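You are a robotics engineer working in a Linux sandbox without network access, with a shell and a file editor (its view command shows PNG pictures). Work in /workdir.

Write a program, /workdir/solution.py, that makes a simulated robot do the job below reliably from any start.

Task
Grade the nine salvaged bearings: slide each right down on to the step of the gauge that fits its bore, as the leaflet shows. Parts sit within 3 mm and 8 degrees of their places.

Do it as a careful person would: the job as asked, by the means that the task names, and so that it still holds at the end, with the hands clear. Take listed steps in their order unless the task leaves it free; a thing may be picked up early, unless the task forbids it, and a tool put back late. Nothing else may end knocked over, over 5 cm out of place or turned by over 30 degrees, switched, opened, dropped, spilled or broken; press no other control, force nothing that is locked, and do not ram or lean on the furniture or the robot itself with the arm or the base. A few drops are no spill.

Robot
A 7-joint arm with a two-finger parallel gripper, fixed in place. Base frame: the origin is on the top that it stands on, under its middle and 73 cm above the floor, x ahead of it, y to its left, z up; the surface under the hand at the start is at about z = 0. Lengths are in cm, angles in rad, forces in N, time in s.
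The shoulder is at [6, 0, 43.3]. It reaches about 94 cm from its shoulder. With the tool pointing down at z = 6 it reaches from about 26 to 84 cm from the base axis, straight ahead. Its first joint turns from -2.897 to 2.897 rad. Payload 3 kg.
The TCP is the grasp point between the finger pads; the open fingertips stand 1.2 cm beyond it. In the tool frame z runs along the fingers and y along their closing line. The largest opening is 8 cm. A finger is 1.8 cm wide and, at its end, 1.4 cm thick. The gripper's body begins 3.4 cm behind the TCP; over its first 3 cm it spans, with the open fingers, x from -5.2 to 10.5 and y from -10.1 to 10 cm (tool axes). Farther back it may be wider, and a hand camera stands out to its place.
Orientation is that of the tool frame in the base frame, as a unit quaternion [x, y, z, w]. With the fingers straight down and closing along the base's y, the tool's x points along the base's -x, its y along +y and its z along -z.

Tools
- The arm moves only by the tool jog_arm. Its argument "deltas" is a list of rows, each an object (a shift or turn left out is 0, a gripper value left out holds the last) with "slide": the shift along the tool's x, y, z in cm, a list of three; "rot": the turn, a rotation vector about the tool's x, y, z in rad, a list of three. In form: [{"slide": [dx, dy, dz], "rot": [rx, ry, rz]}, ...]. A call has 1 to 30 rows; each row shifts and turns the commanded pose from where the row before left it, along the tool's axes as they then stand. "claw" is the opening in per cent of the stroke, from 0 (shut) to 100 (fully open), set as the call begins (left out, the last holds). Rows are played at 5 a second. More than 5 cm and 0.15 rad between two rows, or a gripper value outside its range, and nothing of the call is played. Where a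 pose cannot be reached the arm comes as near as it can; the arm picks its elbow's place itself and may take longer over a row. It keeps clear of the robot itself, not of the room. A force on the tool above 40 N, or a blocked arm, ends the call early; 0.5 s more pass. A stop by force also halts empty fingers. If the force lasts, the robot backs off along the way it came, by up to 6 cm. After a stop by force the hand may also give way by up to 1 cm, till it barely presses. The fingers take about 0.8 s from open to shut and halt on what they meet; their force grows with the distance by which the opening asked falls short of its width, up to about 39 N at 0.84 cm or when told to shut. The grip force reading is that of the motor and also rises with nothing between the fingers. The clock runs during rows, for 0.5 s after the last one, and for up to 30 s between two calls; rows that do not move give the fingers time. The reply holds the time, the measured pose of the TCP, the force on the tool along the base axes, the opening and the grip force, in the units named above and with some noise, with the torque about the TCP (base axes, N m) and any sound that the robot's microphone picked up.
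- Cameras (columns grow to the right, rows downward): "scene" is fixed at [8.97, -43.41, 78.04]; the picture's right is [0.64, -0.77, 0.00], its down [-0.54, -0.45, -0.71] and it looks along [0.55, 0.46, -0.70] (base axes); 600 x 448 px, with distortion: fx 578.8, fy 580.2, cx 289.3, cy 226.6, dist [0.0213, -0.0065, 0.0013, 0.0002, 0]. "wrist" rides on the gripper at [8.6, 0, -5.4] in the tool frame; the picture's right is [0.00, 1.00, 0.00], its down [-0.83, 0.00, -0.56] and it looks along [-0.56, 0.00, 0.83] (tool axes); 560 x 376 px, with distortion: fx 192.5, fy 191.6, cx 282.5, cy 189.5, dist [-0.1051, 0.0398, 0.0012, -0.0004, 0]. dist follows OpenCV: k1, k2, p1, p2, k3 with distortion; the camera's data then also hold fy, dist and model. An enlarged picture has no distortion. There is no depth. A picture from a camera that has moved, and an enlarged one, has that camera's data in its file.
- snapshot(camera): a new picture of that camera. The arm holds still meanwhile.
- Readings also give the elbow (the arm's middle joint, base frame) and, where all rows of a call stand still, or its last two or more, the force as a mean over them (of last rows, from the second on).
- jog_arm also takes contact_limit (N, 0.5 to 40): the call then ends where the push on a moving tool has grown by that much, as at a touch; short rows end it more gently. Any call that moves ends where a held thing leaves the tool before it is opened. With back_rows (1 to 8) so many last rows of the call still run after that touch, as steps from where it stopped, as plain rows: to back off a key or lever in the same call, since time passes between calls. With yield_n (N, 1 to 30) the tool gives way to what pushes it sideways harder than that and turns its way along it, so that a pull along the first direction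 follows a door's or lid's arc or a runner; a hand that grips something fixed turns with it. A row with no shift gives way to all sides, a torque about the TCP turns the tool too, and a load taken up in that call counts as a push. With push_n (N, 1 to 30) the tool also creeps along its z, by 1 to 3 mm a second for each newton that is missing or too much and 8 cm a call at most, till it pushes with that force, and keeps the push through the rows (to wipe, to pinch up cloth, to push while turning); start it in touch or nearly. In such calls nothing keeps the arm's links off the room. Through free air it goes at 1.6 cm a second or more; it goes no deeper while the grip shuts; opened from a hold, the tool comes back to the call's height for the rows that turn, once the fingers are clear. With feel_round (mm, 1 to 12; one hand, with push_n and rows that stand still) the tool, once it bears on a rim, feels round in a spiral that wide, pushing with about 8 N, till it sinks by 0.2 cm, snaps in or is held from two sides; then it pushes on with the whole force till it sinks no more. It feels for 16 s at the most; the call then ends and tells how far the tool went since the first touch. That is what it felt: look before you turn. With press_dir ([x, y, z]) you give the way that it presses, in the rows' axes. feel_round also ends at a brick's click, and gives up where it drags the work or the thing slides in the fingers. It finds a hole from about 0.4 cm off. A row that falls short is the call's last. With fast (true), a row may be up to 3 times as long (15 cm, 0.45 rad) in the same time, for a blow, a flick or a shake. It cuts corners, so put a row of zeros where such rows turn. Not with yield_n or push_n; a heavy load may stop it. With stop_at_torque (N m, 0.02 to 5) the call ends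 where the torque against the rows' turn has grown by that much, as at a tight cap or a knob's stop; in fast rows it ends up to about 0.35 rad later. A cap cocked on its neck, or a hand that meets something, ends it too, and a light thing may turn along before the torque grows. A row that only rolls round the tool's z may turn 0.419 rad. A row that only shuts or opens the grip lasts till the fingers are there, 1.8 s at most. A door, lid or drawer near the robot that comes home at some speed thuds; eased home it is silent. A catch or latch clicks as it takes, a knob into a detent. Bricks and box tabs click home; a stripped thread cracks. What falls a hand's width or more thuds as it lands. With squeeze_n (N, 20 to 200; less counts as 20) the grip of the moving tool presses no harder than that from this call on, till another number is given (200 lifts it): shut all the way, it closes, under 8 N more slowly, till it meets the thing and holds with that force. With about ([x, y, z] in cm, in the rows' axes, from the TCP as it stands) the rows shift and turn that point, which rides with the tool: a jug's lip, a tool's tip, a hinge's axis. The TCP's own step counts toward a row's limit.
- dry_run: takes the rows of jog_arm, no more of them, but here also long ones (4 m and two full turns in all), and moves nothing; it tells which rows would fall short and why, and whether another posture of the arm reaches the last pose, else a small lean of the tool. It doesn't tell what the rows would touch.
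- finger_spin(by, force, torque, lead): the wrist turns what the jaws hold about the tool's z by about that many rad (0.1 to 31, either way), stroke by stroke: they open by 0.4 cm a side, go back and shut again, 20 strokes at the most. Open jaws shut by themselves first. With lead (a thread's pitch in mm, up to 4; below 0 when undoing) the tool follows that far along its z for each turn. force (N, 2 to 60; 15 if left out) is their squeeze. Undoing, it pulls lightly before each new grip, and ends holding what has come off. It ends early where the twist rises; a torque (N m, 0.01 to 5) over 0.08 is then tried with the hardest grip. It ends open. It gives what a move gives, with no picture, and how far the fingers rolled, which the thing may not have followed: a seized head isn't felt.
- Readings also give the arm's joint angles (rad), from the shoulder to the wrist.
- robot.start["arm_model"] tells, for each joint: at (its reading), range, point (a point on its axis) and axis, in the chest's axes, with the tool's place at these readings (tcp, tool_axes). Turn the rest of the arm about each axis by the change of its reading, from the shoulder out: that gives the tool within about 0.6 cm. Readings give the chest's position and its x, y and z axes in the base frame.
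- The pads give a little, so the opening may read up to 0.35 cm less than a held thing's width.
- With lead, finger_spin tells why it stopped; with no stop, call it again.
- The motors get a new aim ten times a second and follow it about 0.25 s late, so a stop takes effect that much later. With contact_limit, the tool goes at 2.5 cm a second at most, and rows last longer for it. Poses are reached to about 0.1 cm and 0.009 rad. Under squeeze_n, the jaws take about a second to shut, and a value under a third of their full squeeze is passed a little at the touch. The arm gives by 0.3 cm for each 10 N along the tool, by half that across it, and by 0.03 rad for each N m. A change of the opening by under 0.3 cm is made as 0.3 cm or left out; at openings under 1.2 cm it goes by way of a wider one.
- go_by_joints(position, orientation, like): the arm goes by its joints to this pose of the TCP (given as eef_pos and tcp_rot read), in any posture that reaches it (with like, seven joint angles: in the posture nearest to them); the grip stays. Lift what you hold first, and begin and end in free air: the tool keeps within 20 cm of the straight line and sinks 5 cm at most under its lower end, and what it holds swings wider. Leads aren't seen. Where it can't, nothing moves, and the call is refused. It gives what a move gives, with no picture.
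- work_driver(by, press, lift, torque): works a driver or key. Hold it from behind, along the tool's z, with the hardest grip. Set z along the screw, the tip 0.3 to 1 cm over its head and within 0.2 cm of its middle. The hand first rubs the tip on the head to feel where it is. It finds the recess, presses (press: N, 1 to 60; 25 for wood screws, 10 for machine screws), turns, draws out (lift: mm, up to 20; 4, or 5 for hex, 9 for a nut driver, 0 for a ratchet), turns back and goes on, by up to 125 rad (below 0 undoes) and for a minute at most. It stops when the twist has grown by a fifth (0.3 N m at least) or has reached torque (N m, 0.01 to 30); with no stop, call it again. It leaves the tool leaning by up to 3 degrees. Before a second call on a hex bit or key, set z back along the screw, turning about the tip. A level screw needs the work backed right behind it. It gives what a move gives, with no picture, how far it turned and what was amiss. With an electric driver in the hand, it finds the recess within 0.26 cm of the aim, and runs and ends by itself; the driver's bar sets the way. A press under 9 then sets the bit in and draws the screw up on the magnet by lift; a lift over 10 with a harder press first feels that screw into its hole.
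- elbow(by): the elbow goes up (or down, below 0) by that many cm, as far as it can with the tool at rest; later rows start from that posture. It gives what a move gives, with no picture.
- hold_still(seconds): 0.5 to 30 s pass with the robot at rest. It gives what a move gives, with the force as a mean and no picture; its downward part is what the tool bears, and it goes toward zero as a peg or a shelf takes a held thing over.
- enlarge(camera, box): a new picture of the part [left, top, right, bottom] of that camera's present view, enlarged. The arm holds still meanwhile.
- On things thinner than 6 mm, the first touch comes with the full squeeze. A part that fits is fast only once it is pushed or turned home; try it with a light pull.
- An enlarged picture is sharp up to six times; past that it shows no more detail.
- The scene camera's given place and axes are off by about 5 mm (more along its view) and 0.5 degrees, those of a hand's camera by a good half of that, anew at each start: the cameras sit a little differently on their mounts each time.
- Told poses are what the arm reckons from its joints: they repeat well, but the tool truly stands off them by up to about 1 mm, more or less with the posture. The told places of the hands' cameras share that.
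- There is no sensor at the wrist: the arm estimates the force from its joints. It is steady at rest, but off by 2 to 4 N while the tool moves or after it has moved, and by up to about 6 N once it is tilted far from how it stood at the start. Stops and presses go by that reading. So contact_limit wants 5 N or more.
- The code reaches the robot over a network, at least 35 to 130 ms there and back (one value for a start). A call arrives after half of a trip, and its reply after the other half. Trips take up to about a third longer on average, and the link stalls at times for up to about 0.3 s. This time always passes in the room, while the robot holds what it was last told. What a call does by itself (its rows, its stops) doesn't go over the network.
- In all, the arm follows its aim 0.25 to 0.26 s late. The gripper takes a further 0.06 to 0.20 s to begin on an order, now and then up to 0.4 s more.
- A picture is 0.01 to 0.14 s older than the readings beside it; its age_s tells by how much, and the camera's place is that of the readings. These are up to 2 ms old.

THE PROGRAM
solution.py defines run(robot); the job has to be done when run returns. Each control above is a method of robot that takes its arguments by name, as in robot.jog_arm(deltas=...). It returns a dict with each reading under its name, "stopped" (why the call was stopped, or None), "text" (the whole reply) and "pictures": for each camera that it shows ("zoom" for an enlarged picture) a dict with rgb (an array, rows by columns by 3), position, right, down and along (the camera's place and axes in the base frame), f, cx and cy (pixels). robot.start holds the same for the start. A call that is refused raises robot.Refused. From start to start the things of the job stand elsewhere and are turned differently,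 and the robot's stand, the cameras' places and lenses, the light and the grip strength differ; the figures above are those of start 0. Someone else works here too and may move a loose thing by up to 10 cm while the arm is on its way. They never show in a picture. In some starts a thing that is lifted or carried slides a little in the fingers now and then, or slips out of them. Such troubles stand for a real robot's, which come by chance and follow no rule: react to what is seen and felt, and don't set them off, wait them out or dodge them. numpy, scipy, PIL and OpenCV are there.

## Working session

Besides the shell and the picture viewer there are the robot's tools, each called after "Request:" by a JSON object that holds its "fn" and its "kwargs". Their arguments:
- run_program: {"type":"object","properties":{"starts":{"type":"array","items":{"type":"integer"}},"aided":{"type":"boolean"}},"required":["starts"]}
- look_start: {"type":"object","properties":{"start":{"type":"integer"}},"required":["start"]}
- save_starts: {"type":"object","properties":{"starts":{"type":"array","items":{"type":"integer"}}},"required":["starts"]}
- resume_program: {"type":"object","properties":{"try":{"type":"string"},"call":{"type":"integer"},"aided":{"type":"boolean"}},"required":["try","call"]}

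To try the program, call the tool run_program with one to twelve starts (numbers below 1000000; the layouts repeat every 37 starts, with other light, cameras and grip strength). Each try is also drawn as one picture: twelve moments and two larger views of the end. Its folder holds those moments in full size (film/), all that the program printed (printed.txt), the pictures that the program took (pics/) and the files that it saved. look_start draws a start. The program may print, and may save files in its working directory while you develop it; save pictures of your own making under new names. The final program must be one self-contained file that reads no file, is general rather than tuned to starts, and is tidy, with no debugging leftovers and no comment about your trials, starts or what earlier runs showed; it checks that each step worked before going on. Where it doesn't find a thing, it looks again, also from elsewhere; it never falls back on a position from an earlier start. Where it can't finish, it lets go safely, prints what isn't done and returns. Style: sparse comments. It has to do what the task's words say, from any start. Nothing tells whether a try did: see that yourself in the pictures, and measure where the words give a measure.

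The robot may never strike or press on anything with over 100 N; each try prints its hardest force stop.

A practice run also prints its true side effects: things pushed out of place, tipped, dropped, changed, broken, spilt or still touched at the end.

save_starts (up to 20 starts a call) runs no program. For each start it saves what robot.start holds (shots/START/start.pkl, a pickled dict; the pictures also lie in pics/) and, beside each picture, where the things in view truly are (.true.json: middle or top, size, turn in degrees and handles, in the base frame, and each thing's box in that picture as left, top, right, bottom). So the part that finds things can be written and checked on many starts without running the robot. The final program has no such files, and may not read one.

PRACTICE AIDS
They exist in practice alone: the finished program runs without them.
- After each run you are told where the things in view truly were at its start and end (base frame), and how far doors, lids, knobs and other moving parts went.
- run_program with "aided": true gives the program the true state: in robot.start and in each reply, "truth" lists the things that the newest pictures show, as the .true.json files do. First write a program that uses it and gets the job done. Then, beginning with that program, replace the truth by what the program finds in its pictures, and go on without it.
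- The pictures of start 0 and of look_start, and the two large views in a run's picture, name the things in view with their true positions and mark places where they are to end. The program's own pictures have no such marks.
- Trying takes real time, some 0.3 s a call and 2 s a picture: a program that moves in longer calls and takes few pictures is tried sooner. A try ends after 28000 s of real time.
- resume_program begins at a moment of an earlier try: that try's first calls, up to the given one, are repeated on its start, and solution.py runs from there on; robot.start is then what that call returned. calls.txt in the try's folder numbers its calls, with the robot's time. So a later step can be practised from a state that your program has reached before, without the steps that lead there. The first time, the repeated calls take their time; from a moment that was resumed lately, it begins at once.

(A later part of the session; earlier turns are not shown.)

View /workdir/runs/065_start231/film.png

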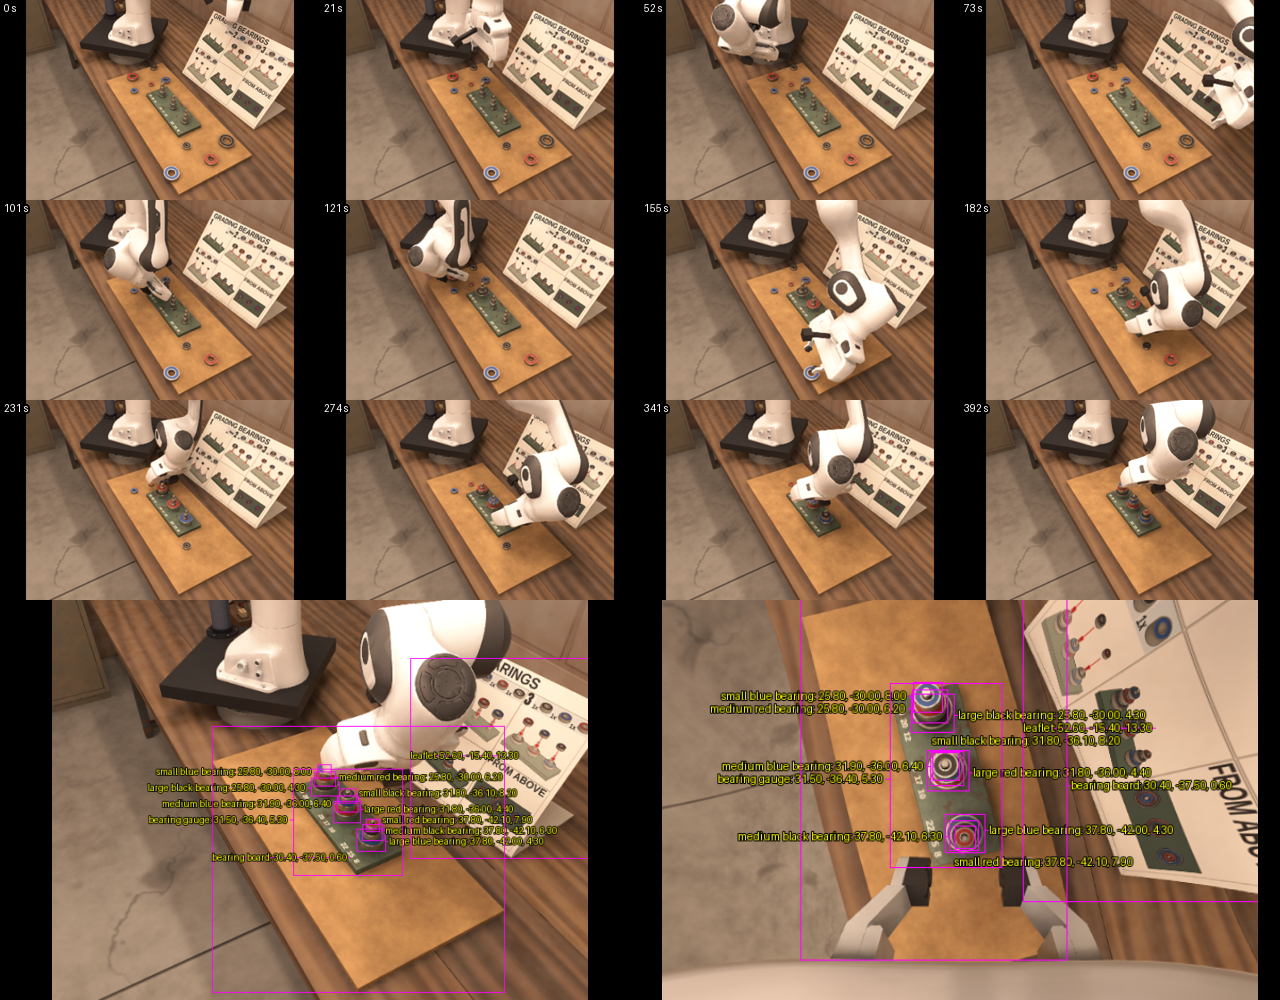

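```bash
cd /workdir; wc -l runs/065_start231/calls.txt; cut -c1-220 runs/065_start231/calls.txt | head -70; ls runs/065_start231/pics | head -100
```

```text
209 runs/065_start231/calls.txt
1 1.0 s jog_arm
2 4.7 s dry_run
3 7.3 s jog_arm
4 8.7 s elbow
5 8.8 s snapshot
6 10.2 s enlarge
7 11.4 s dry_run
8 15.2 s jog_arm
9 15.2 s snapshot
10 16.7 s dry_run
11 18.7 s jog_arm
12 18.8 s enlarge
13 19.6 s enlarge
14 20.7 s dry_run
15 22.3 s jog_arm
16 22.4 s enlarge
17 23.5 s enlarge
18 25.0 s dry_run
19 31.2 s jog_arm
20 32.6 s elbow
21 32.7 s enlarge
22 33.7 s enlarge
23 36.8 s dry_run
24 40.8 s jog_arm
25 41.1 s enlarge
26 46.6 s dry_run
27 48.8 s jog_arm
28 48.9 s enlarge
29 52.2 s enlarge
30 53.8 s dry_run
31 57.6 s jog_arm
32 57.8 s enlarge
33 60.8 s dry_run
34 62.5 s jog_arm
35 62.6 s enlarge
36 72.6 s dry_run
37 74.0 s jog_arm
38 74.1 s enlarge
39 78.5 s jog_arm
40 80.2 s jog_arm
41 82.5 s jog_arm
42 83.5 s jog_arm
43 85.1 s jog_arm
44 85.2 s enlarge
45 86.8 s dry_run
46 93.4 s jog_arm
47 94.4 s jog_arm
48 95.6 s elbow
49 95.7 s enlarge
50 97.4 s jog_arm
51 97.5 s enlarge
52 101.2 s jog_arm
53 105.8 s jog_arm
54 107.8 s jog_arm
55 109.6 s jog_arm
56 109.7 s enlarge
57 114.0 s dry_run
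58 116.4 s jog_arm
59 116.5 s enlarge
60 120.8 s jog_arm
61 122.6 s jog_arm
62 124.6 s jog_arm
63 125.6 s jog_arm
64 127.0 s jog_arm
65 127.1 s enlarge
66 128.4 s dry_run
67 131.4 s jog_arm
68 131.6 s enlarge
69 133.3 s jog_arm
70 133.4 s enlarge
000_scene.json
000_scene.png
000_wrist.json
000_wrist.png
006_wrist.json
006_wrist.png
007_zoom.json
007_zoom.png
011_wrist.json
011_wrist.png
014_zoom.json
014_zoom.png
015_zoom.json
015_zoom.png
019_zoom.json
019_zoom.png
020_zoom.json
020_zoom.png
025_zoom.json
025_zoom.png
026_zoom.json
026_zoom.png
030_zoom.json
030_zoom.png
034_zoom.json
034_zoom.png
035_zoom.json
035_zoom.png
040_zoom.json
040_zoom.png
043_zoom.json
043_zoom.png
048_zoom.json
048_zoom.png
056_zoom.json
056_zoom.png
062_zoom.json
062_zoom.png
064_zoom.json
064_zoom.png
071_zoom.json
071_zoom.png
075_zoom.json
075_zoom.png
082_zoom.json
082_zoom.png
086_zoom.json
086_zoom.png
088_zoom.json
088_zoom.png
095_zoom.json
095_zoom.png
099_zoom.json
099_zoom.png
106_zoom.json
106_zoom.png
109_zoom.json
109_zoom.png
112_zoom.json
112_zoom.png
118_zoom.json
118_zoom.png
121_zoom.json
121_zoom.png
128_zoom.json
128_zoom.png
132_zoom.json
132_zoom.png
134_zoom.json
134_zoom.png
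140_zoom.json
140_zoom.png
143_zoom.json
143_zoom.png
150_zoom.json
150_zoom.png
153_zoom.json
153_zoom.png
155_zoom.json
155_zoom.png
161_zoom.json
161_zoom.png
165_zoom.json
165_zoom.png
171_zoom.json
171_zoom.png
175_zoom.json
175_zoom.png
177_zoom.json
177_zoom.png
182_zoom.json
182_zoom.png
186_zoom.json
186_zoom.png
192_zoom.json
192_zoom.png
196_zoom.json
196_zoom.png
198_zoom.json
198_zoom.png
```

```bash
cd /workdir; sed -n 560,960p solution.py
```

```text
        return placed(self.gauge, POST_PLACES)

    def load(self, post):
        return sum(kind.post == post for kind in self.seated)

    def seat(self, kind):
        return Ring(kind, self.feet()[kind.post] + (STEP_TOPS[kind.post, kind.step - 1] + kind.width) * UP, UP, 1)

    def is_seated(self, ring):
        miss = ring.top - self.seat(ring.kind).top
        return abs(miss[2]) < 0.2 and np.linalg.norm(miss) < 0.7 and angle(ring.normal, UP) < 0.1

    def to_ground(self, points):
        if self.board is None:
            return points[..., 2]
        return np.minimum(points[..., 2], box_distance(local(self.board, points), -BOARD, BOARD))

    def to_parts(self, points, padding=0.0, skip=None):
        """Distance to the gauge and the bearings, less the padding, up to 3 cm."""
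        distance = np.full(points.shape[:-1], 3.0)
        low = points[..., 2] - padding < STEP_TOPS.max() + 3
        if self.gauge is None or not low.any():
            return distance
        points, padding = points[low], np.broadcast_to(padding, low.shape)[low]
        discs = [(foot + top * UP, UP, radius, top) for foot, tops, radii in zip(self.feet(), STEP_TOPS, STEP_RADII)
                 for top, radius in zip(tops, radii)]
        discs += [(ring.top, ring.normal, ring.kind.outer, ring.kind.width)
                  for ring in [*self.loose.values(), *map(self.seat, self.seated)] if ring.kind != skip]
        nearest = box_distance(local(self.gauge, points), -PLATE, PLATE)
        reach = 3 + padding.max()
        bounds = points.min(0) - reach, points.max(0) + reach
        for disc, away in zip(discs, box_distance(np.array([disc[0] for disc in discs]), *bounds)):
            if away < disc[2] + 1.5:
                nearest = np.minimum(nearest, disc_distance(points, *disc))
        distance[low] = np.minimum(nearest - padding, 3)
        return distance

    def to_leaflet(self, points):
        if self.leaflet is None:
            return points[..., 2] - LEAFLET_FACE[2, 2]
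        points = local(self.leaflet, points)
        low, high = LEAFLET_FACE[0], LEAFLET_FACE[2]
        front = (points - low) @ unit(np.cross([1, 0, 0], high - low))
        return np.maximum(front, box_distance(points, low, np.array([high[0], -low[1], high[2]])))

    @staticmethod
    def to_stand(points):
        plate = box_distance(points, np.array([-19, -13, 7]), np.array([15, 21.5, 10]))
        column = np.hypot(points[..., 0] - 6, points[..., 1]) - 8.4
        pole = np.hypot(points[..., 0] + 15, points[..., 1] - 17) - 3
        return np.minimum(np.minimum(plate, pole), np.maximum(column, points[..., 2] - 52))

    def to_back(self, points):
        """Distance to the unmapped space behind the leaflet, where the wall is."""
        if self.leaflet is None:
            return np.inf
        back = local(self.gauge, self.leaflet * [1, 1, 0])[1]
        return abs(back) + 14 - np.sign(back) * local(self.gauge, points)[..., 1]

    def to_tall(self, points):
        leaflet = self.to_leaflet(points) - np.clip(0.15 * points[..., 2] - 0.2, 0, 1)
        return np.minimum(np.minimum(leaflet, self.to_back(points)), self.to_stand(points) - 0.5)

    def to_tips(self, poses):
        """Distance from the gripper's body to the posts' thin ends, which could pass between its points."""
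        if self.gauge is None:
            return np.inf
        radii = np.tile(STEP_RADII[:, 3], 6)
        tips = self.feet() + np.outer(STEP_TOPS[:, 3] - STEP_RADII[:, 3], UP)
        centres = np.concatenate([tips - down * UP for down in 0.4 * np.arange(6)])
        centres = (centres - poses.position[:, None]) @ poses.axes
        return np.min([box_distance(centres, low, high) - radii for low, high, *_ in HAND_BOXES], axis=(0, 2)) - 0.2

    def room(self, points, padding, skip=None):
        """The least room that each row of points has to the ground, and to everything else."""
        rest = np.minimum(self.to_parts(points, padding, skip), self.to_tall(points) - padding)
        return (self.to_ground(points) - padding).min(-1), rest.min(-1)

    def explains(self, picture, ring):
        """Whether this sighting is only a drawing on the leaflet or a bearing that is already seated."""
        return (self.to_leaflet(np.linspace(picture.position, ring.top, 30)).min() < 0.3
                or any(misread(picture, ring, self.seat(kind)) for kind in self.seated))

    def open_side(self, ring):
        """The direction from which the ring's face is seen best."""
        sides = unit(UP + np.concatenate([slant * spokes(12) for slant in (0.2, 0.6, 1.0)]))
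        face = face_edges(ring.kind, ring.top, ring.normal, 8)[0]
        rays = face[:, None, None] + np.linspace(0.5, 10, 20)[:, None, None] * sides
        covered = (self.to_parts(rays, skip=ring.kind) < 0).any(1).mean(0)
        return sides[np.argmin(3 * covered + angle(sides, ring.normal + UP))]

    def doubt(self, ring):
        """How far the ring is from resting on something, be it another bearing that it hides."""
        points = underside(ring)
        gap = np.minimum(self.to_ground(points), self.to_parts(points, skip=ring.kind)).min()
        return min(abs(gap), abs(gap - 1.2) + 0.2)

    def settled(self, ring):
        """The ring, levelled if it nearly is, and set on the ground if it nearly touches it."""
        if angle(ring.normal, UP) < 0.05:
            ring = ring._replace(normal=UP)
        gap = self.to_ground(underside(ring)).min()
        return ring._replace(top=ring.top - gap * ring.normal) if gap < 0.2 else ring


def claw_for(opening):
    return min(100.0, float(12.5 * opening))


class Arm:
    def __init__(self, robot):
        self.robot = robot
        model, chest = robot.start['arm_model'], np.array(robot.start['chest position'])
        self.zero = np.array(model['at'])
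        self.pivots, self.hinges = np.array(model['point']) + chest, unit(np.array(model['axis']))
        self.home = Pose(np.array(model['tcp']) + chest, turn(rotvec(np.array(model['tool_axes']).T)))
        # Near its limits the arm swings its elbow out.
        self.limits = np.array(model['range']).T + np.array([[0.1, 0.1, 0.1, 0.5, 0.1, 0.15, 0.12], [-0.11] * 7])
        self.aim = None
        self.read(robot.start)

    def read(self, reply):
        """Take in a reply. Rows start from the commanded pose, which is tracked here as the aim."""
        self.pose = Pose(np.array(reply['eef_pos'], float), Rotation.from_quat(reply['tcp_rot']).as_matrix())
        self.joints, self.width = np.array(reply['joint angles'], float), reply['width']
        if self.aim is None or reply['stopped']:
            self.aim = self.pose
        miss, twist = self.pose.position - self.aim.position, rotvec(self.pose.axes @ self.aim.axes.T)
        gain = 0.4 if np.linalg.norm(miss) < 0.11 and np.linalg.norm(twist) < 0.014 else 1.0
        self.aim = Pose(self.aim.position + gain * miss, turn(gain * twist) @ self.aim.axes)
        return not reply['stopped'] and np.linalg.norm(miss) < 0.5 and np.linalg.norm(twist) < 0.05

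    def forward(self, joints):
        """Tool poses, joint pivots and joint axes for rows of joint angles."""
        axes, shift = np.tile(np.eye(3), (len(joints), 1, 1)), 0
        pivots, hinges = [], []
        for j in range(7):
            pivots.append(axes @ self.pivots[j] + shift)
            hinges.append(axes @ self.hinges[j])
            axes = axes @ turn(np.outer(joints[:, j] - self.zero[j], self.hinges[j]))
            shift = pivots[-1] - axes @ self.pivots[j]
        return Pose(axes @ self.home.position + shift, axes @ self.home.axes), np.stack(pivots, 1), np.stack(hinges, 1)

    def solve(self, goals, seeds=None):
        """Joint angles with the elbow up for rows of poses, and how strained they are (infinite if out of reach)."""
        if seeds is None:
            wrist = goals.position - 20 * goals.axes[:, :, 2]
            azimuth = np.arctan2(wrist[:, 1], wrist[:, 0] - self.pivots[0, 0])
            seeds = np.tile([0, 0.4, 0, 1.9, 0, 0.9, 0], (len(azimuth), 1))
            seeds[:, 0], seeds[:, 6] = azimuth, (azimuth - heading_of(goals.axes) + 3.93) % (2 * np.pi) - 3.93
        joints = np.clip(seeds, *self.limits)
        for pull in [2.0] * 10 + [0.5] * 5 + [0.0] * 10:
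            tool, pivots, hinges = self.forward(joints)
            error = np.c_[goals.position - tool.position, 20 * rotvec(goals.axes @ tool.axes.transpose(0, 2, 1))]
            effect = np.concatenate([np.cross(hinges, tool.position[:, None] - pivots), 20 * hinges], 2)
            ease = pull * np.array([0, 0, 4, 0, 1, 0, 0])
            step = np.linalg.solve(effect @ effect.transpose(0, 2, 1) + np.diag(ease + 0.5),
                                   effect @ error[..., None] - (ease * joints)[..., None])[..., 0]
            joints = np.clip(joints + step / np.maximum(1, np.abs(step).max(1, keepdims=True) / 0.4), *self.limits)
        spare = np.minimum(joints - self.limits[0], self.limits[1] - joints)
        strain = (3 * np.maximum(0.3 - spare, 0).sum(1) + 2 * np.maximum(0.35 - joints[:, 5], 0)
                  + 0.4 * np.abs(joints[:, 4]) + np.abs(joints[:, 2]))
        return joints, np.where(np.linalg.norm(error, axis=1) < 0.05, strain, np.inf)

    def rows(self, poses, step=4.0, twist=0.13):
        rows, start = [], self.aim
        for pose in poses:
            shift, spin = pose.position - start.position, rotvec(start.axes.T @ pose.axes)
            count = int(np.ceil(max(np.linalg.norm(shift) / step, np.linalg.norm(spin) / twist, 1)))
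            slide, rot = shift @ start.axes / count, spin / count
            rows += [{'slide': (slide @ turn(rot * i)).tolist(), 'rot': rot.tolist()} for i in range(count)]
            start = pose
        return rows

    def can_follow(self, poses):
        poses = poses[::-(len(poses) // 30 + 1)][::-1]
        try:
            return 'would fall short' not in self.robot.dry_run(deltas=self.rows(poses, np.inf, np.inf))
        except self.robot.Refused:
            return False

    def move(self, poses, step=4.0, **options):
        """Go through the poses on straight lines; False if stopped or short of them."""
        rows = self.rows(poses, step)
        for first in range(0, len(rows), 30):
            for row in rows[first:first + 30]:
                self.aim = Pose(self.aim.position + self.aim.axes @ row['slide'], self.aim.axes @ turn(row['rot']))
            if not self.read(self.robot.jog_arm(deltas=rows[first:first + 30], **options)):
                return False
        return True

    def raise_elbow(self, joints):
        """Bring the elbow back up if it has drifted away from where this posture has it."""
        planned, actual = self.forward(np.array([joints, self.joints]))[1][:, 3]
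        if np.linalg.norm(planned - actual) > 7 and planned[2] > actual[2] + 0.5:
            with suppress(self.robot.Refused):
                self.read(self.robot.elbow(by=float(planned[2] - actual[2])))

    def grip(self, opening):
        self.read(self.robot.jog_arm(deltas=[{'slide': [0, 0, 0]}] * 6, claw=claw_for(opening)))


HEADINGS = np.radians(np.arange(-180, 180, 15))
PITCHES = np.radians(np.arange(-10, 86, 5))


def opening_for(kind, aside=0.0):
    return 2 * (kind.outer + abs(aside)) + 1.1


@cache
def grasped(kind, pitch):
    """The bearing in the tool frame, gripped so that the pads end just above its underside."""
    axes = hand_axes(0.0, pitch)
    corner = axes @ [-0.9 * np.sign(pitch), 0, 1.2]
    top = [max(corner[0] - 0.3, 0), 0, corner[2] - 0.15 + kind.width]
    return Ring(kind, top @ axes, UP @ axes, 1)


def way_in(goal, along_fingers):
    """Standoff, knee and goal of a grasp; the way in is plumb or along the fingers."""
    knee = shifted(goal, 1.8 * UP)
    return [shifted(knee, 6 * (-goal.axes[:, 2] if along_fingers else UP)), knee, goal]


def square_grasp(ring, option, ahead=0.0):
    """A grasp across the bearing. If the hand comes down aside of it, the closing fingers draw it to their middle."""
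    heading, pitch, along_fingers, aside = option
    axes = tip_to(ring.normal) @ hand_axes(heading, pitch)
    inside = grasped(ring.kind, pitch).top + [-ahead, aside, 0] @ hand_axes(0.0, pitch)
    return way_in(Pose(ring.top - axes @ inside, axes), along_fingers)


def skew_grasp(ring, option):
    """A grasp by two opposite points of the rims, for a leaning bearing that leaves no room for a square one."""
    heading, pitch, along_fingers, _, roll = option
    axes = turn(heading * UP) @ turn([roll, 0, 0]) @ hand_axes(0.0, pitch)
    kind, normal = ring.kind, ring.normal @ axes
    contact = kind.outer * unit([0, 1, 0] - normal[1] * normal) + np.sign(normal[1]) * kind.width / 2 * normal
    inside = np.array([abs(contact[0]) - 0.65, 0, 0.95 - abs(contact[2])])
    return way_in(Pose(middle_of(ring) - axes @ inside, axes), along_fingers)


def adjusted_grasp(plan, old, new):
    """The plan's poses, carried along from the old ring to the new one."""
    goal, change = plan.poses[-1], tip_to(new.normal) @ tip_to(old.normal).T
    return way_in(Pose(new.top + change @ (goal.position - old.top), change @ goal.axes), plan.option[2])


def stand_in(held, normal):
    """A bearing that faces this way and whose underside is level with the held one's lowest point."""
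    low = ((underside(held) - middle_of(held)) @ normal).min()
    return held._replace(top=middle_of(held) + (low + held.kind.width) * normal, normal=normal)


def carrying(held, heading, top):
    """The tool pose that holds the bearing level with its top there."""
    axes = turn(heading * UP) @ tip_to(TOOL_DOWN @ held.normal).T @ TOOL_DOWN
    return Pose(top - axes @ held.top, axes)


def placing_poses(held, top, clear, option):
    """Standoff (with the place in the camera's view), hover and goal for bringing the bearing's top there."""
    heading, short = option
    hover = carrying(held, heading, np.r_[top[:2], clear + 0.8 + held.kind.width])
    ahead = -turn(heading * UP)[:, 0]
    camera = ahead @ hover.axes @ (CAMERA.position - held.top)
    back = max(min(camera, 6.5), camera + 1.65 * (held.kind.outer - camera) + 2)
    return [shifted(hover, 1.3 * UP - back * ahead), hover, carrying(held, heading, top + short * UP)]


def stacked(poses):
    return Pose(*map(np.array, zip(*poses)))


def along(poses):
    """Closely spaced poses on the lines between poses that share their axes."""
    return stacked([Pose(position, a.axes) for a, b in zip(poses, poses[1:]) for position in
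                    np.linspace(a.position, b.position, int(np.linalg.norm(b.position - a.position) / 0.9) + 2)])


class Planner:
    def __init__(self, arm, world):
        self.arm, self.world = arm, world
        self.failed_grasps = []

    def hand_room(self, poses, points, skip=None):
        cloud = poses.position[:, None] + points[:, :3] @ poses.axes.transpose(0, 2, 1)
        ground, rest = self.world.room(cloud, points[:, 3], skip)
        return ground, np.minimum(rest, self.world.to_tips(poses))

    def arm_room(self, joints):
        _, pivots, hinges = self.arm.forward(joints)
        elbow, wrist, side = pivots[:, 3], pivots[:, 5], 6 * hinges[:, 5]
        balls = [wrist + share * (elbow - wrist) for share in (0, 0.2, 0.4)] + [wrist + side, wrist - side]
        return np.minimum(*self.world.room(np.stack(balls, 1), 6.0))

    def hidden(self, pose, target, radius):
        """How far the stand or the leaflet come into the camera's view of the target."""
        eye = pose.position + pose.axes @ CAMERA.position
        share = np.linspace(0.2, 1, 17)
        line = target + share[:, None] * (eye - target)
        return max((radius * (1 - share) - self.world.to_tall(line) - 1).max(), 0)

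    def ranked(self, options, lines, costs, judge):
        """Plans for the reachable options, cheapest first. judge(option, poses) adds to the cost and may be slow."""
        joints, strain = self.arm.solve(stacked([poses[-1] for poses in lines]))
        first, more = self.arm.solve(stacked([poses[0] for poses in lines]), joints)
        costs = costs + strain + 0.5 * more + 0.1 * np.abs(first - self.arm.joints).sum(1)
        costs[np.minimum(self.arm_room(joints), self.arm_room(first)) < 0] = np.inf
        queue = sorted((cost, False, i) for i, cost in enumerate(costs))
        while queue and queue[0][0] < np.inf:
            cost, judged, i = heapq.heappop(queue)
            if judged:
                yield Plan(cost, options[i], first[i], lines[i])
            else:
                heapq.heappush(queue, (cost + judge(options[i], lines[i]), True, i))

    def views(self, target, direction, distance, points):
        options = grid(HEADINGS, np.radians([5, 20, 35, 50, 65]), np.radians([3, 20]))
        heading, pitch, rise = options.T
        axes = hand_axes(heading, pitch)
        sights = np.einsum('nij,nj->ni', axes @ CAMERA.axes, np.c_[0 * rise, -np.sin(rise), np.cos(rise)])
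        lines = [[Pose(*pose)] for pose in zip(target - distance * sights - axes @ CAMERA.position, axes)]

        def judge(option, poses):
            if min(self.hand_room(stacked(poses), points)) < 1.2:
                return np.inf
            return self.hidden(poses[0], target, 5)

        return self.ranked(options, lines, 5 * angle(-sights, direction) + 0.5 * rise, judge)

    def grasp_cost(self, ring, option, poses):
        kind, goal, (along_fingers, aside) = ring.kind, poses[-1], option[2:4]
        line, points = along(poses), hand_points(opening_for(kind, aside))
        if np.min(self.hand_room(stacked([goal]), points, kind)) < 0.05:
            return np.inf
        ground, rest = self.hand_room(line, points, kind)
        cloud = line.position[:, None] + points[:, :3] @ goal.axes.T
        own = disc_distance(cloud, ring.top, ring.normal, kind.outer, kind.width)
        on_post = np.linalg.norm((self.world.feet() - ring.top)[:, :2], axis=1).min() < kind.outer
        if ground.min() < 0.05 or rest.min() < 0.05 or own.min() < 0.25 or on_post and along_fingers:
            return np.inf
        if aside and not self.can_draw(ring, aside, goal):
            return np.inf
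        repeats = sum(np.linalg.norm(goal.position - old.position) < 1 and np.linalg.norm(goal.axes - old.axes) < 0.5
                      for old in self.failed_grasps)
        return 3 * max(0.9 - rest.min(), 0) + 2 * self.hidden(poses[0], ring.top, kind.outer) + 3 * repeats

    def can_draw(self, ring, aside, goal):
        """Whether the closing fingers and the bearing between them have a free way."""
        for share in 0.3, 0.65, 1:
            rim = underside(ring) + ring.kind.width / 2 * ring.normal - share * aside * goal.axes[:, 1]
            room = self.hand_room(stacked([goal]), hand_points(opening_for(ring.kind, (1 - share) * aside)), ring.kind)
            if np.min(room) < 0.05 or min(self.world.room(rim, 0.0, ring.kind)) < -0.2:
                return False
        return True

    def square_grasps(self, ring, ahead=0.0):
        kind = ring.kind
        headings = np.r_[HEADINGS, self.world.leaflet[2] - np.pi / 2]
        options = grid(headings, PITCHES, [0, 1], np.array([0, -0.5, 0.5]) * (8 - opening_for(kind)))
        onward = {}

        def judge(option, poses):
            cost, pitch = self.grasp_cost(ring, option, poses), option[1]
            if cost < np.inf and pitch not in onward:
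                plan = next(self.seatings(grasped(kind, pitch)), None)
                onward[pitch] = 20 if plan is None else 0.5 * plan.cost
            return cost + onward.get(pitch, 0)

        lines = [square_grasp(ring, option, ahead) for option in options]
        slope = np.abs([poses[0].axes[2, 1] for poses in lines])
        liked = np.radians(45 if kind.step == 1 else 35)
        costs = 2 * np.abs(options[:, 1] - liked) + 0.4 * options[:, 2] + 2 * (options[:, 3] != 0) + 3 * slope
        return self.ranked(options, lines, costs, judge)

    def skew_grasps(self, ring):
        options = grid(HEADINGS, PITCHES[2:14], [0, 1], [0], np.radians(span(15, 7.5)))
        lines = [skew_grasp(ring, option) for option in options]
        skew = np.abs([poses[0].axes[:, 1] @ ring.normal for poses in lines])
        return self.ranked(options, lines, np.where(skew < 0.5, 8 * skew, np.inf), partial(self.grasp_cost, ring))

    def grasps(self, ring):
        yield from islice(self.square_grasps(ring), 15)
        # At the end of the arm's reach, the front of the pads has to do.
        for share in 0.4, 0.75:
            yield from islice(self.square_grasps(ring, share * ring.kind.width), 3)
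        yield from self.skew_grasps(ring)

    def placings(self, held, top, clear, margin):
        options = grid(HEADINGS, [0, 0.5, 1.0])

        def judge(option, poses):
            ground, rest = self.hand_room(along(poses), hand_points(opening_for(held.kind)), held.kind)
            if ground.min() < 0 or rest.min() < margin:
                return np.inf
            return 3 * max(margin + 0.4 - rest.min(), 0)

        lines = [placing_poses(held, top, clear, option) for option in options]
        return self.ranked(options, lines, 4 * options[:, 1], judge)
```

```bash
cd /workdir; sed -n 960,1416p solution.py
```

```text
        return self.ranked(options, lines, 4 * options[:, 1], judge)

    def seatings(self, held):
        return self.placings(held, self.world.seat(held.kind).top, STEP_TOPS[held.kind.post, 3], 0.05)

    def detours(self, joints):
        """The posture itself and higher ones to get there from."""
        tool = self.arm.forward(joints[None])[0]
        rises = np.array([[2.5], [5], [8], [12], [18], [27]]) * UP
        above = Pose(tool.position + rises, np.repeat(tool.axes, 6, 0))
        raised, strain = self.arm.solve(above, np.tile(joints, (6, 1)))
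        high = np.array([joints[0], -0.05, 0, 2.2, 0, 0.9, joints[6]])
        return [joints, *raised[strain < np.inf], *[joints + share * (high - joints) for share in (0.35, 0.7, 1)]]

    def straightened(self, joints):
        """Postures between the same ends that keep the tool on a line and its tilt steady, or None."""
        position, axes = self.arm.forward(joints)[0]
        share = np.linspace(0, 1, len(joints))[:, None]
        swing = np.diff(np.unwrap(heading_of(axes))).sum() * UP
        rest = rotvec(axes[0].T @ turn(-swing) @ axes[-1])
        line = Pose(np.linspace(position[0], position[-1], len(joints)),
                    turn(share * swing) @ axes[0] @ turn(share * rest))
        joints, strain = self.arm.solve(line, joints)
        return joints if strain.max() < np.inf and np.abs(np.diff(joints[1:], axis=0)).max(initial=0) < 0.3 else None

    def route(self, goal, points, straight):
        """Tool poses on a clear way to this posture, or None."""
        ends = np.array([self.arm.joints, goal])

        def survey(joints):
            tool = self.arm.forward(joints)[0]
            return tool, np.minimum(np.minimum(*self.hand_room(tool, points)), self.arm_room(joints))

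        end_tools, end_rooms = survey(ends)

        @cache
        def leg(a, b):
            joints = np.linspace(a, b, int(np.abs(np.subtract(b, a)) @ [36, 36, 18, 24, 12, 12, 6]) + 2)
            joints = self.straightened(joints) if straight else joints
            if joints is None:
                return None
            tool, room = survey(joints)
            away = np.linalg.norm(tool.position[:, None] - end_tools.position, axis=2)
            clear = (room >= np.minimum((end_rooms - 0.15 + 0.15 * away).min(1), 2.2)).all()
            return thinned([Pose(*pose) for pose in zip(*tool)]) if clear else None

        stops = [self.detours(end)[:5 if straight else None] for end in ends]
        ways = np.array([[ends[0], a, b, goal] for a, b in product(*stops)])
        for way in ways[np.linalg.norm(np.diff(ways, axis=1) * [2, 2, 1, 2, 1, 1, 0.5], axis=2).sum(1).argsort()]:
            steps = [(tuple(a), tuple(b)) for a, b in zip(way, way[1:]) if (a != b).any()]
            if all(leg(*step) for step in steps):
                return [pose for step in steps for pose in leg(*step)]
        return None


def thinned(poses):
    """As few of these poses as make rows of full length, and a halt at the last."""
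    kept = [poses[0]]
    for pose, following in zip(poses[1:], poses[2:]):
        if (np.linalg.norm(following.position - kept[-1].position) > 4
                or np.linalg.norm(rotvec(following.axes @ kept[-1].axes.T)) > 0.13):
            kept.append(pose)
    return kept[1:] + [poses[-1]] * 2


class Job:
    def __init__(self, robot):
        self.robot, self.arm, self.world = robot, Arm(robot), World()
        self.planner = Planner(self.arm, self.world)
        self.lens = Picture(robot.start['pictures']['wrist'])
        self.mount, self.cast = np.zeros(6), colour_cast(self.lens.data['rgb'])
        self.offset = self.camera_offset(self.lens.data)
        self.held = None
        self.way_out = []

    def camera_offset(self, data):
        return data['position'] - self.arm.pose.position - self.arm.pose.axes @ CAMERA.position

    def picture(self, data):
        self.offset += 0.25 * (self.camera_offset(data) - self.offset)
        return Picture(data, self.mount, self.offset, self.cast)

    def snapshot(self):
        return self.picture(self.robot.snapshot(camera='wrist')['pictures']['wrist'])

    def zoom(self, target, radius):
        ray = ((target - self.arm.pose.position) @ self.arm.pose.axes - CAMERA.position) @ CAMERA.axes
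        point = self.lens.position + self.lens.axes @ (ray - self.mount[:3])
        size = self.lens.size
        half = size * np.clip(radius * self.lens.scale(point) / size[1], 1 / 12, 1 / 2)
        middle = np.clip(self.lens.project(point), half, size - half)
        box = [int(round(v)) for v in np.r_[middle - half, middle + half]]
        return self.picture(self.robot.enlarge(camera='wrist', box=box)['pictures']['zoom'])

    def points(self):
        return hand_points(self.arm.width, self.held)

    def move(self, poses, step=4.0, **options):
        """Move the tool; True if it arrived. Raises Retry if the bearing has left the fingers."""
        arm, held = self.arm, self.held
        arrived = arm.move(poses, step, **options)
        if held is not None and (not arrived or arm.width < 2 * held.kind.outer - 0.3):
            arm.grip(0)
            empty = arm.width < 0.5
            # Fingers that have lost the bearing may have shut on the post.
            if arm.width < 2 * held.kind.outer - 0.6 and self.world.to_parts(arm.pose.position[None])[0] < 1.2:
                arm.grip(opening_for(held.kind))
                empty = True
            if empty:
                self.world.last_seen[held.kind] = arm.pose.position * [1, 1, 0]
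                self.held = None
                raise Retry('it slipped out of the fingers')
        return arrived

    def go(self, plans, opening=None):
        """Travel to the first pose of the best plan that the arm can carry out."""
        points = self.points() if opening is None else np.r_[self.points(), hand_points(opening)]
        options = {} if opening is None else {'claw': claw_for(opening)}
        for plan in islice(plans, 30):
            for straight in True, False:
                route = self.planner.route(plan.joints, points, straight)
                if route and self.arm.can_follow(route + plan.poses):
                    self.follow(route, **options)
                    self.arm.raise_elbow(plan.joints)
                    return plan
        raise Retry('no clear way for the arm')

    def follow(self, route, **options):
        if not self.move(route, **options):
            near = np.linalg.norm(route[-1].position - self.arm.pose.position) < 2
            if not (near and self.move(route[-1:], 1.0, contact_limit=TOUCH)):
                raise Retry('the arm did not get there')

    def look_at(self, target, direction, distance):
        self.go(self.planner.views(target, unit(direction), distance, self.points()))

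    def rise(self, height):
        self.move([shifted(self.arm.aim, max(height - self.arm.aim.position[2], 0) * UP)])

    def find_gauge(self):
        """Place the gauge, the leaflet and the board, and calibrate the camera on the posts."""
        guesses = [find_plate(Picture(data)) for data in self.robot.start['pictures'].values()]
        places = [gauge * [1, 1, 0] for gauge, score in sorted(guesses, key=lambda guess: -guess[1]) if score > 0.35]
        if self.world.gauge is not None:
            places.insert(0, self.world.gauge * [1, 1, 0])
        around = [(55 * out, UP - 0.6 * out, 48) for out in spokes(10)[[0, 1, -1, 2, -2]]]
        for view in [(place, UP, 42) for place in places] + around:
            try:
                self.look_at(*view)
                overview = self.snapshot()
                gauge, score = find_plate(overview)
                if score > 0.45:
                    self.world.gauge = self.oriented(gauge)
                    return self.measure_table(overview)
            except Retry:
                continue
        raise Retry('the gauge was not found')

    def oriented(self, gauge):
        """The plate's pose or its half turn, whichever has the posts in their order."""
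        turned = gauge + [0, 0, np.pi]
        picture = self.zoom(placed(gauge, [0, 0, 7]), 11)
        scores = [sum(locate_post(picture, post, self.world.load(post), placed(pose, POST_PLACES[post]), 1.0, 0.3)[1]
                      for post in (0, 2)) for pose in (gauge, turned)]
        return gauge if scores[0] > scores[1] else turned

    def measure_table(self, overview):
        world = self.world
        pictures = [overview]
        for side in world.gauge, world.gauge + [0, 0, np.pi]:
            self.look_at(placed(side, [0, 22, 12]), turn(side[2] * UP) @ [0, -0.7, 1], 38)
            pictures.append(self.snapshot())
            leaflet, score = find_leaflet(pictures, side)
            if score > 0.4:
                world.leaflet = leaflet
                break
        else:
            raise Retry('the leaflet was not found')
        self.calibrate_camera()
        for picture in pictures:
            picture.remount(self.mount)
        world.leaflet = find_leaflet(pictures, side)[0]
        world.board = find_board(pictures, world.gauge)[0]

    def calibrate_camera(self):
        sightings = []
        for side, distance in CALIBRATION_VIEWS:
            feet = self.world.feet()
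            try:
                self.look_at(feet[1] + 7.5 * UP, turn((self.world.gauge[2] + side) * UP) @ [0.45, 0, 1], distance)
            except Retry:
                continue
            for post in 0, 2:
                picture = self.zoom(feet[post] + 7.5 * UP, 3.6)
                foot, score = locate_post(picture, post, self.world.load(post), feet[post], 1.2, 0.6)
                if score > 0.5:
                    sightings.append((picture, post, foot))
            while all(sum(seen == post for _, seen, _ in sightings) >= 3 for post in (0, 2)):
                mount, gauge, misfit = calibrate(sightings, self.world.gauge)
                if misfit.max() < 0.07:
                    self.mount, self.world.gauge = mount, gauge
                    return
                del sightings[misfit.argmax()]
        raise Retry('the posts could not be measured')

    def sightings(self, picture, least):
        world = self.world
        rings = find_rings(picture, [kind for kind in KINDS if kind not in world.seated], world.doubt, least)
        return [ring for ring in rings if not world.explains(picture, ring)]

    def note_rings(self, picture, rings):
        """Update the loose bearings from a picture's sightings, and return those that it shows."""
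        world, seen = self.world, {}
        for ring in rings:
            if ring.kind in seen or any(look_alike(picture, ring, other) for other in seen.values()):
                continue
            if ring.score > SURE or np.linalg.norm(ring.top - world.loose.get(ring.kind, ring).top) < 1.5:
                seen[ring.kind] = world.loose[ring.kind] = world.settled(ring)
            if ring.score > SURE:
                world.last_seen[ring.kind] = ring.top * [1, 1, 0]
        return seen

    def sight(self, ring, least=0.5):
        picture = self.zoom(ring.top, ring.kind.outer + 3.5)
        return self.note_rings(picture, self.sightings(picture, least)).get(ring.kind)

    def scan(self, spot, direction=UP):
        """Note the bearings around a spot; a faint one gets a closer look."""
        try:
            self.look_at(spot + 2 * UP, direction, 27)
        except Retry:
            return
        picture = self.zoom(spot + 2 * UP, 12)
        rings = self.sightings(picture, 0.3)
        checked = list(self.note_rings(picture, [ring for ring in rings if ring.score > SURE]).values())
        for ring in rings:
            wanted = ring.kind not in self.world.loose and sum(other.kind == ring.kind for other in checked) < 3
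            if wanted and not any(look_alike(picture, ring, other) for other in checked):
                checked.append(ring)
                self.sight(ring, 0.5 if ring.score > 0.5 else 0.6)

    def survey(self):
        for spot in placed(self.world.board, [[-24, 8, 0], [-24, -8, 0], [23, -8, 0], [23, 8, 0]]):
            self.scan(spot)

    def find(self, kind):
        """Look for the bearing where it was last seen, then ever farther off, from above and from the side."""
        world = self.world
        last = world.last_seen.get(kind, world.gauge * [1, 1, 0])
        spots = placed(world.board, grid(span(48, 16), span(32, 16), [0]))
        spots = [spot for spot in spots if np.linalg.norm(spot) < 98 and world.to_tall(spot + 8 * UP) > -3]
        spots = [last] + sorted(spots, key=lambda spot: np.linalg.norm(spot - last))
        slants = [UP + 0.8 * out for out in spokes(3)]
        views = [(spot, UP) for spot in spots[:7]] + [(spot, slant) for slant in slants for spot in spots[:1]]
        views += [(spot, UP) for spot in spots[7:]] + [(spot, slant) for slant in slants[:2] for spot in spots[1:16]]
        for view in views:
            if kind in world.loose:
                return
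            self.scan(*view)
        if kind not in world.loose:
            raise Lost('it was not found')

    def approach(self, kind):
        """Bring the open fingers to a standoff from the bearing, and return the plan for the grasp."""
        inspected = False
        for _ in range(5):
            expected = self.world.loose[kind]
            plan = self.go(self.planner.grasps(expected), opening_for(kind))
            ring = self.sight(expected)
            if ring is None and inspected:
                return plan
            if ring is None:
                # The gauge may hide it from the standoff.
                self.look_at(expected.top, self.world.open_side(expected), 18)
                inspected = self.sight(expected) is not None
                if not inspected:
                    raise Retry('it is not where it was seen')
                continue
            poses = adjusted_grasp(plan, expected, ring)
            close = np.linalg.norm(ring.top - expected.top) < 1.0 and angle(ring.normal, expected.normal) < 0.15
            if close and self.planner.grasp_cost(ring, plan.option, poses) < np.inf:
                return plan._replace(poses=poses)
        raise Retry('its place is unclear')

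    def pick(self, kind):
        try:
            plan = self.approach(kind)
        finally:
            ring = self.world.loose.pop(kind)
        (standoff, knee, goal), opening = plan.poses, opening_for(kind, plan.option[3])
        self.planner.failed_grasps.append(goal)
        self.way_out = [standoff]
        if not self.move([standoff, knee], 1.0, contact_limit=TOUCH, claw=claw_for(opening)):
            raise Retry('the hand touched something on its way in')
        self.way_out = [knee, standoff]
        self.move([goal], 0.3, contact_limit=TOUCH)
        if np.linalg.norm(self.arm.pose.position - goal.position) > 0.25:
            raise Retry('the fingers touched something')
        self.arm.grip(0)
        held = ring_in_tool(ring, self.arm.pose)
        skew = abs(held.normal[1])
        if not -0.35 < self.arm.width - 2 * kind.outer < 0.15 + skew * kind.width:
            self.arm.grip(opening)
            raise Retry('the fingers did not close on it')
        self.planner.failed_grasps.pop()
        self.held = held._replace(top=held.top - middle_of(held) * [0, 1, 0])
        self.withdraw()
        if skew > 0.07:
            raise Retry('it has to be laid flat first')

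    def withdraw(self):
        poses, self.way_out = self.way_out, []
        for pose in poses:
            self.move([pose], 1.5)

    def measure_held(self):
        """Measure how the bearing sits in the fingers."""
        kind = self.held.kind
        guess = ring_in_base(self.held, self.arm.pose)
        picture = self.zoom(guess.top, kind.outer + 1.0)

        def doubt(ring):
            inside = ring_in_tool(ring, picture.tool())
            middle = middle_of(inside)
            return max(abs(middle[1]), np.linalg.norm(middle) - 2.2, abs(inside.normal[1]))

        rings = find_rings(picture, [kind], doubt)
        if not rings:
            raise Retry('it cannot be seen in the fingers')
        self.held = ring_in_tool(rings[0], picture.tool())

    def measure_post(self, kind):
        """The seat's place as the camera sees it from here."""
        foot = self.world.feet()[kind.post]
        first = max(kind.step - 1, 1)
        picture = self.zoom(foot + STEP_TOPS[kind.post, first:].mean() * UP, STEP_RADII[kind.post, first] + 1.3)
        found, score = locate_post(picture, kind.post, kind.step - 1, foot, 0.6, 0.05)
        if score < 0.45 or np.linalg.norm(found - foot) > 0.25:
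            raise Moved('its post is not where it was seen')
        return self.world.seat(kind).top + (found - foot) * [1, 1, 0]

    def slide_on(self, kind):
        step_top, tip = STEP_TOPS[kind.post, [kind.step, 3]]
        for nudge in NUDGES:
            self.measure_held()
            plan = self.go(self.planner.seatings(self.held))
            # Under load the hand gives way along its fingers, which shifts a leaning hand sideways.
            fingers = plan.poses[-1].axes[:, 2]
            seat = self.measure_post(kind) + turn(plan.option[0] * UP) @ nudge - 0.13 * fingers[2] * fingers * [1, 1, 0]
            standoff, hover, goal = placing_poses(self.held, seat, tip, plan.option)
            self.move([shifted(hover, 1.3 * UP), hover], 1.5)
            before = self.held
            self.measure_held()
            if np.linalg.norm(self.held.top - before.top) > 0.4 or angle(self.held.normal, before.normal) > 0.1:
                self.move([shifted(hover, 2 * UP)], 1.5)
                continue
            standoff, hover, goal = placing_poses(self.held, seat, tip, plan.option)
            self.way_out = [shifted(hover, 1.3 * UP)]
            entry = shifted(goal, (step_top + 0.3 + kind.width - seat[2] - plan.option[1]) * UP)
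            if self.move([hover, hover, entry], 0.5, contact_limit=TOUCH):
                if self.move([shifted(goal, -0.05 * UP)], 0.12, contact_limit=TOUCH):
                    return self.let_go()
                self.measure_held()
                ring = ring_in_base(self.held, self.arm.pose)
                if ring.top[2] - kind.width < step_top - 0.7:
                    return self.let_go()
            self.withdraw()
        raise Retry('it does not go on to its step')

    def let_go(self):
        opening = opening_for(self.held.kind)
        for _ in range(3):
            if self.arm.width < opening - 0.5:
                self.arm.grip(opening)
        self.held = None
        self.withdraw()

    def check_seated(self, kind):
        seat = self.world.seat(kind)
        self.world.last_seen[kind] = seat.top * [1, 1, 0]
        for side in None, -1.2, 0.6, 2.6:
            if side is not None:
                self.look_at(seat.top, turn((self.world.gauge[2] + side) * UP) @ [0.35, 0, 1], 19)
            picture = self.zoom(seat.top, kind.outer + 1.5)
            for ring in [fit_ring(picture, seat, (5, 3, 2))] + find_rings(picture, [kind], self.world.doubt):
                if ring.score > 0.5 and self.world.is_seated(ring):
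                    return self.world.seated.append(kind)
        raise Retry('it is not down on its step')

    def put_down(self):
        """Lay the held bearing on a free spot of the board: flat, or else rim first."""
        world, kind = self.world, self.held.kind
        spots = placed(world.board, grid(span(24, 4), span(10, 5), [BOARD[2]]))
        free = np.minimum(world.to_parts(spots + UP, kind.outer), world.to_tall(spots + 8 * UP) - 8)
        effort = np.linalg.norm(spots - self.arm.pose.position, axis=1) + np.abs(np.linalg.norm(spots, axis=1) - 50)
        order = np.argsort(effort - 15 * np.minimum(free, 3))
        spots = spots[order[free[order] > 1]][:5]
        for normal, spot in product((self.held.normal, grasped(kind, np.pi / 4).normal), spots):
            with suppress(Retry):
                plan = self.go(self.planner.placings(stand_in(self.held, normal), spot + kind.width * UP, 5, 0.9))
                self.way_out = plan.poses[1:2]
                self.move(plan.poses[1:], 0.5, contact_limit=TOUCH)
                world.last_seen[kind] = spot * [1, 1, 0]
                self.let_go()
            if self.held is None:
                return

    def recover(self):
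        """Get clear, and empty the hand."""
        with suppress(Retry):
            self.withdraw()
            if self.held is not None:
                self.put_down()
            if self.held is not None:
                self.way_out = [self.arm.aim]
                self.move([shifted(self.arm.aim, -self.arm.aim.position * UP)], 0.5, contact_limit=TOUCH)
                self.world.last_seen[self.held.kind] = self.arm.pose.position * [1, 1, 0]
                self.let_go()

    def grade(self, kind):
        for _ in range(6):
            try:
                self.find(kind)
                if self.world.is_seated(self.world.loose[kind]):
                    del self.world.loose[kind]
                else:
                    self.pick(kind)
                    self.slide_on(kind)
                return self.check_seated(kind)
            except Retry as reason:
                print(f'{kind.name} bearing: {reason}')
                self.recover()
                if isinstance(reason, Lost):
                    return
                if isinstance(reason, Moved):
                    self.find_gauge()

    def run(self):
        self.rise(38)
        self.find_gauge()
        self.survey()
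        for step in 1, 2, 3:
            for kind in 2 * [kind for kind in KINDS if kind.step == step]:
                if self.world.load(kind.post) == step - 1:
                    self.grade(kind)


def run(robot):
    job = Job(robot)
    try:
        job.run()
    except (Retry, robot.Refused) as reason:
        print(f'Stopped: {reason}')
        job.recover()
    job.rise(22)
    missing = [kind.name for kind in KINDS if kind not in job.world.seated]
    print('Not seated: ' + ', '.join(missing) if missing else 'All nine bearings are seated.')
```

```bash
cd /workdir; ls runs/065_start231/film; python3 - <<'E'
import cv2, glob, numpy as np
fs=sorted(glob.glob('runs/065_start231/film/*.png'))
ims=[(f,cv2.imread(f)) for f in fs]
for f,i in ims: print(f,i.shape)
E
ls dev; sed -n 500,560p solution.py
```

```text
00_0s.png
01_21s.png
02_52s.png
03_73s.png
04_101s.png
05_121s.png
06_155s.png
07_182s.png
08_231s.png
09_274s.png
10_341s.png
11_392s.png
runs/065_start231/film/00_0s.png (400, 640, 3)
runs/065_start231/film/01_21s.png (400, 640, 3)
runs/065_start231/film/02_52s.png (400, 640, 3)
runs/065_start231/film/03_73s.png (400, 640, 3)
runs/065_start231/film/04_101s.png (400, 640, 3)
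runs/065_start231/film/05_121s.png (400, 640, 3)
runs/065_start231/film/06_155s.png (400, 640, 3)
runs/065_start231/film/07_182s.png (400, 640, 3)
runs/065_start231/film/08_231s.png (400, 640, 3)
runs/065_start231/film/09_274s.png (400, 640, 3)
runs/065_start231/film/10_341s.png (400, 640, 3)
runs/065_start231/film/11_392s.png (400, 640, 3)
base.py
brief.sh
build.sh
debug.py
far.txt
fit2.py
fit3.py
fitmodel.py
kin.py
kinds.txt
kinds2.txt
m.png
m005.npy
mont.py
p1_base.py
p2_vision.py
p3_world.py
p4_plan.py
p5_job.py
pa.txt
pb.txt
plotlay.py
probe.py
rl.py
sa.txt
sb.txt
solution_clean_042.py
solution_clean_053.py
solution_clean_059.py
solution_clean_064.py
t_alike.py
t_blur.py
t_cast.py
t_close.py
t_coarse.py
t_col.py
t_col2.py
t_far.py
t_far2.py
t_foot.py
t_hint.py
t_kinds.py
t_leaf.py
t_leaf2.py
t_leaf3.py
t_map.py
t_mc.py
t_mc2.py
t_mc3.py
t_odds.py
t_plan.py
t_put.py
t_radii.py
t_reach.py
t_scores.py
t_stack.py
t_tip.py
t_unroll.py
t_view.py
t_wall.py
t_why.py
util.py
x_drop.py
x_drop2.py
x_entry.py
x_foot.py
x_lost.py
x_moved.py
x_post.py
x_shift.py

def disc_distance(points, top, normal, radius, depth):
    offset = points - top
    height = offset @ normal
    out = np.sqrt(np.maximum((offset * offset).sum(-1) - height ** 2, 0)) - radius
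    over = np.abs(height + depth / 2) - depth / 2
    return np.hypot(np.maximum(out, 0), np.maximum(over, 0)) + np.minimum(np.maximum(out, over), 0)


def box_points(low, high, spacing, padding):
    """Rows of (x, y, z, padding) all over a box."""
    points = grid(*[np.linspace(a, b, int(np.ceil((b - a) / spacing)) + 1) for a, b in zip(low, high)])
    points = points[(np.isclose(points, low) | np.isclose(points, high)).any(1)]
    return np.c_[points, np.full(len(points), padding)]


# Corners, point spacing and padding of the gripper's body, the arm's last link, the plug and the camera.
HAND_BOXES = [
    ([-1.7, -10.2, -3.4], [1.7, 10.2, -3.4], 1.03, 0.1),
    ([-2.1, -10.2, -6.5], [2.1, 10.2, -4.6], 2.1, 0.25),
    ([-2.6, -10.2, -11.0], [2.6, 10.2, -8.5], 2.7, 0.5),
    ([-3.5, -7.0, -13.5], [3.5, 3.5, -10.5], 3.5, 0.4),
    ([-4.3, -2.0, -13.5], [4.3, 2.0, -10.5], 3.0, 0.3),
    ([-5.2, -2.0, -8.2], [-3.0, 2.0, -4.6], 2.0, 0.4),
    ([7.8, -1.3, -8.3], [11.0, 1.3, -4.9], 1.8, 0.3),
]
HAND_BODY = np.concatenate([
    *[box_points(*box) for box in HAND_BOXES],
    [[x, 0, -10.5 + 0.35 * x, 1.5] for x in (3, 5, 7)],
    [[0, y, -13, 2.5] for y in (-7, 8)],
    [[0, 0, z, 4.8] for z in (-14, -17, -20, -23)],
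])


def hand_points(opening, held=None):
    side = opening / 2
    finger = np.concatenate([box_points([-0.9, side, -0.6], [0.9, side + 1.4, 1.2], 0.7, 0),
                             box_points([-1.05, side, -3.4], [1.05, side + 2.6, -1.2], 1.2, 0.1)])
    parts = [HAND_BODY, finger, finger * [1, -1, 1, 1]]
    if held is not None:
        disc = grid(span(1, 0.25), span(1, 0.25), [0]) * held.kind.outer
        disc = disc[np.linalg.norm(disc, axis=1) <= held.kind.outer] @ tip_to(held.normal).T
        parts.append(np.c_[disc + held.top - held.kind.width * held.normal, np.full(len(disc), 0.1)])
    return np.concatenate(parts)


def underside(ring):
    out = spokes(24) @ tip_to(ring.normal).T
    radii = np.linspace(ring.kind.bore + 0.1, ring.kind.outer - 0.03, 3)
    return ring.top - ring.kind.width * ring.normal + np.concatenate([r * out for r in radii])


class World:
    """What is known to stand on the table, as signed distances."""

    def __init__(self):
        self.gauge = self.board = self.leaflet = None
        self.loose, self.last_seen, self.seated = {}, {}, []

    def feet(self):
        return placed(self.gauge, POST_PLACES)
```

```bash
cd /workdir; python3 - <<'E'
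import cv2, glob, numpy as np
fs=sorted(glob.glob('runs/065_start231/film/*.png'))
ims=[cv2.imread(f) for f in fs]
g=[cv2.cvtColor(i,cv2.COLOR_BGR2GRAY).astype(np.float32) for i in ims]
# patches on the leaflet in the full-size frame
for name,(x,y,w,h) in dict(title=(500,70,60,40),bottom=(480,190,50,40),low=(400,140,50,30)).items():
    t=g[0][y:y+h,x:x+w]
    out=[]
    for f,i in zip(fs,g):
        r=cv2.matchTemplate(i[y-8:y+h+8,x-8:x+w+8],t,cv2.TM_CCOEFF_NORMED)
        _,m,_,p=cv2.minMaxLoc(r)
        out.append(f"{f.split('_')[-1][:-4]}:({p[0]-8},{p[1]-8}) {m:.2f}")
    print(name,' | '.join(out))
m=np.vstack([np.hstack([cv2.resize(i[0:280,340:600],None,fx=1.3,fy=1.3) for i in ims[k:k+4]]) for k in (0,4,8)])
cv2.imwrite('/tmp/leaf231.png',m)
E
```

```text
title 0s:(0,0) 1.00 | 21s:(0,0) 0.97 | 52s:(0,0) 0.97 | 73s:(0,0) 0.64 | 101s:(2,-1) 0.96 | 121s:(2,-1) 0.96 | 155s:(2,-1) 0.96 | 182s:(2,-1) 0.96 | 231s:(2,-1) 0.96 | 274s:(2,-1) 0.68 | 341s:(2,-1) 0.95 | 392s:(2,-1) 0.97
bottom 0s:(0,0) 1.00 | 21s:(0,0) 1.00 | 52s:(0,0) 1.00 | 73s:(0,0) 0.92 | 101s:(3,-1) 0.99 | 121s:(3,-1) 0.99 | 155s:(8,-5) 0.38 | 182s:(4,0) 0.94 | 231s:(3,-1) 0.99 | 274s:(4,-1) 0.54 | 341s:(3,-1) 0.99 | 392s:(3,-1) 1.00
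low 0s:(0,0) 1.00 | 21s:(0,0) 0.99 | 52s:(0,0) 0.99 | 73s:(0,0) 0.99 | 101s:(2,0) 0.98 | 121s:(2,0) 0.99 | 155s:(-6,7) 0.37 | 182s:(8,1) 0.13 | 231s:(2,0) 0.98 | 274s:(1,8) 0.21 | 341s:(2,1) 0.49 | 392s:(2,0) 0.61
```

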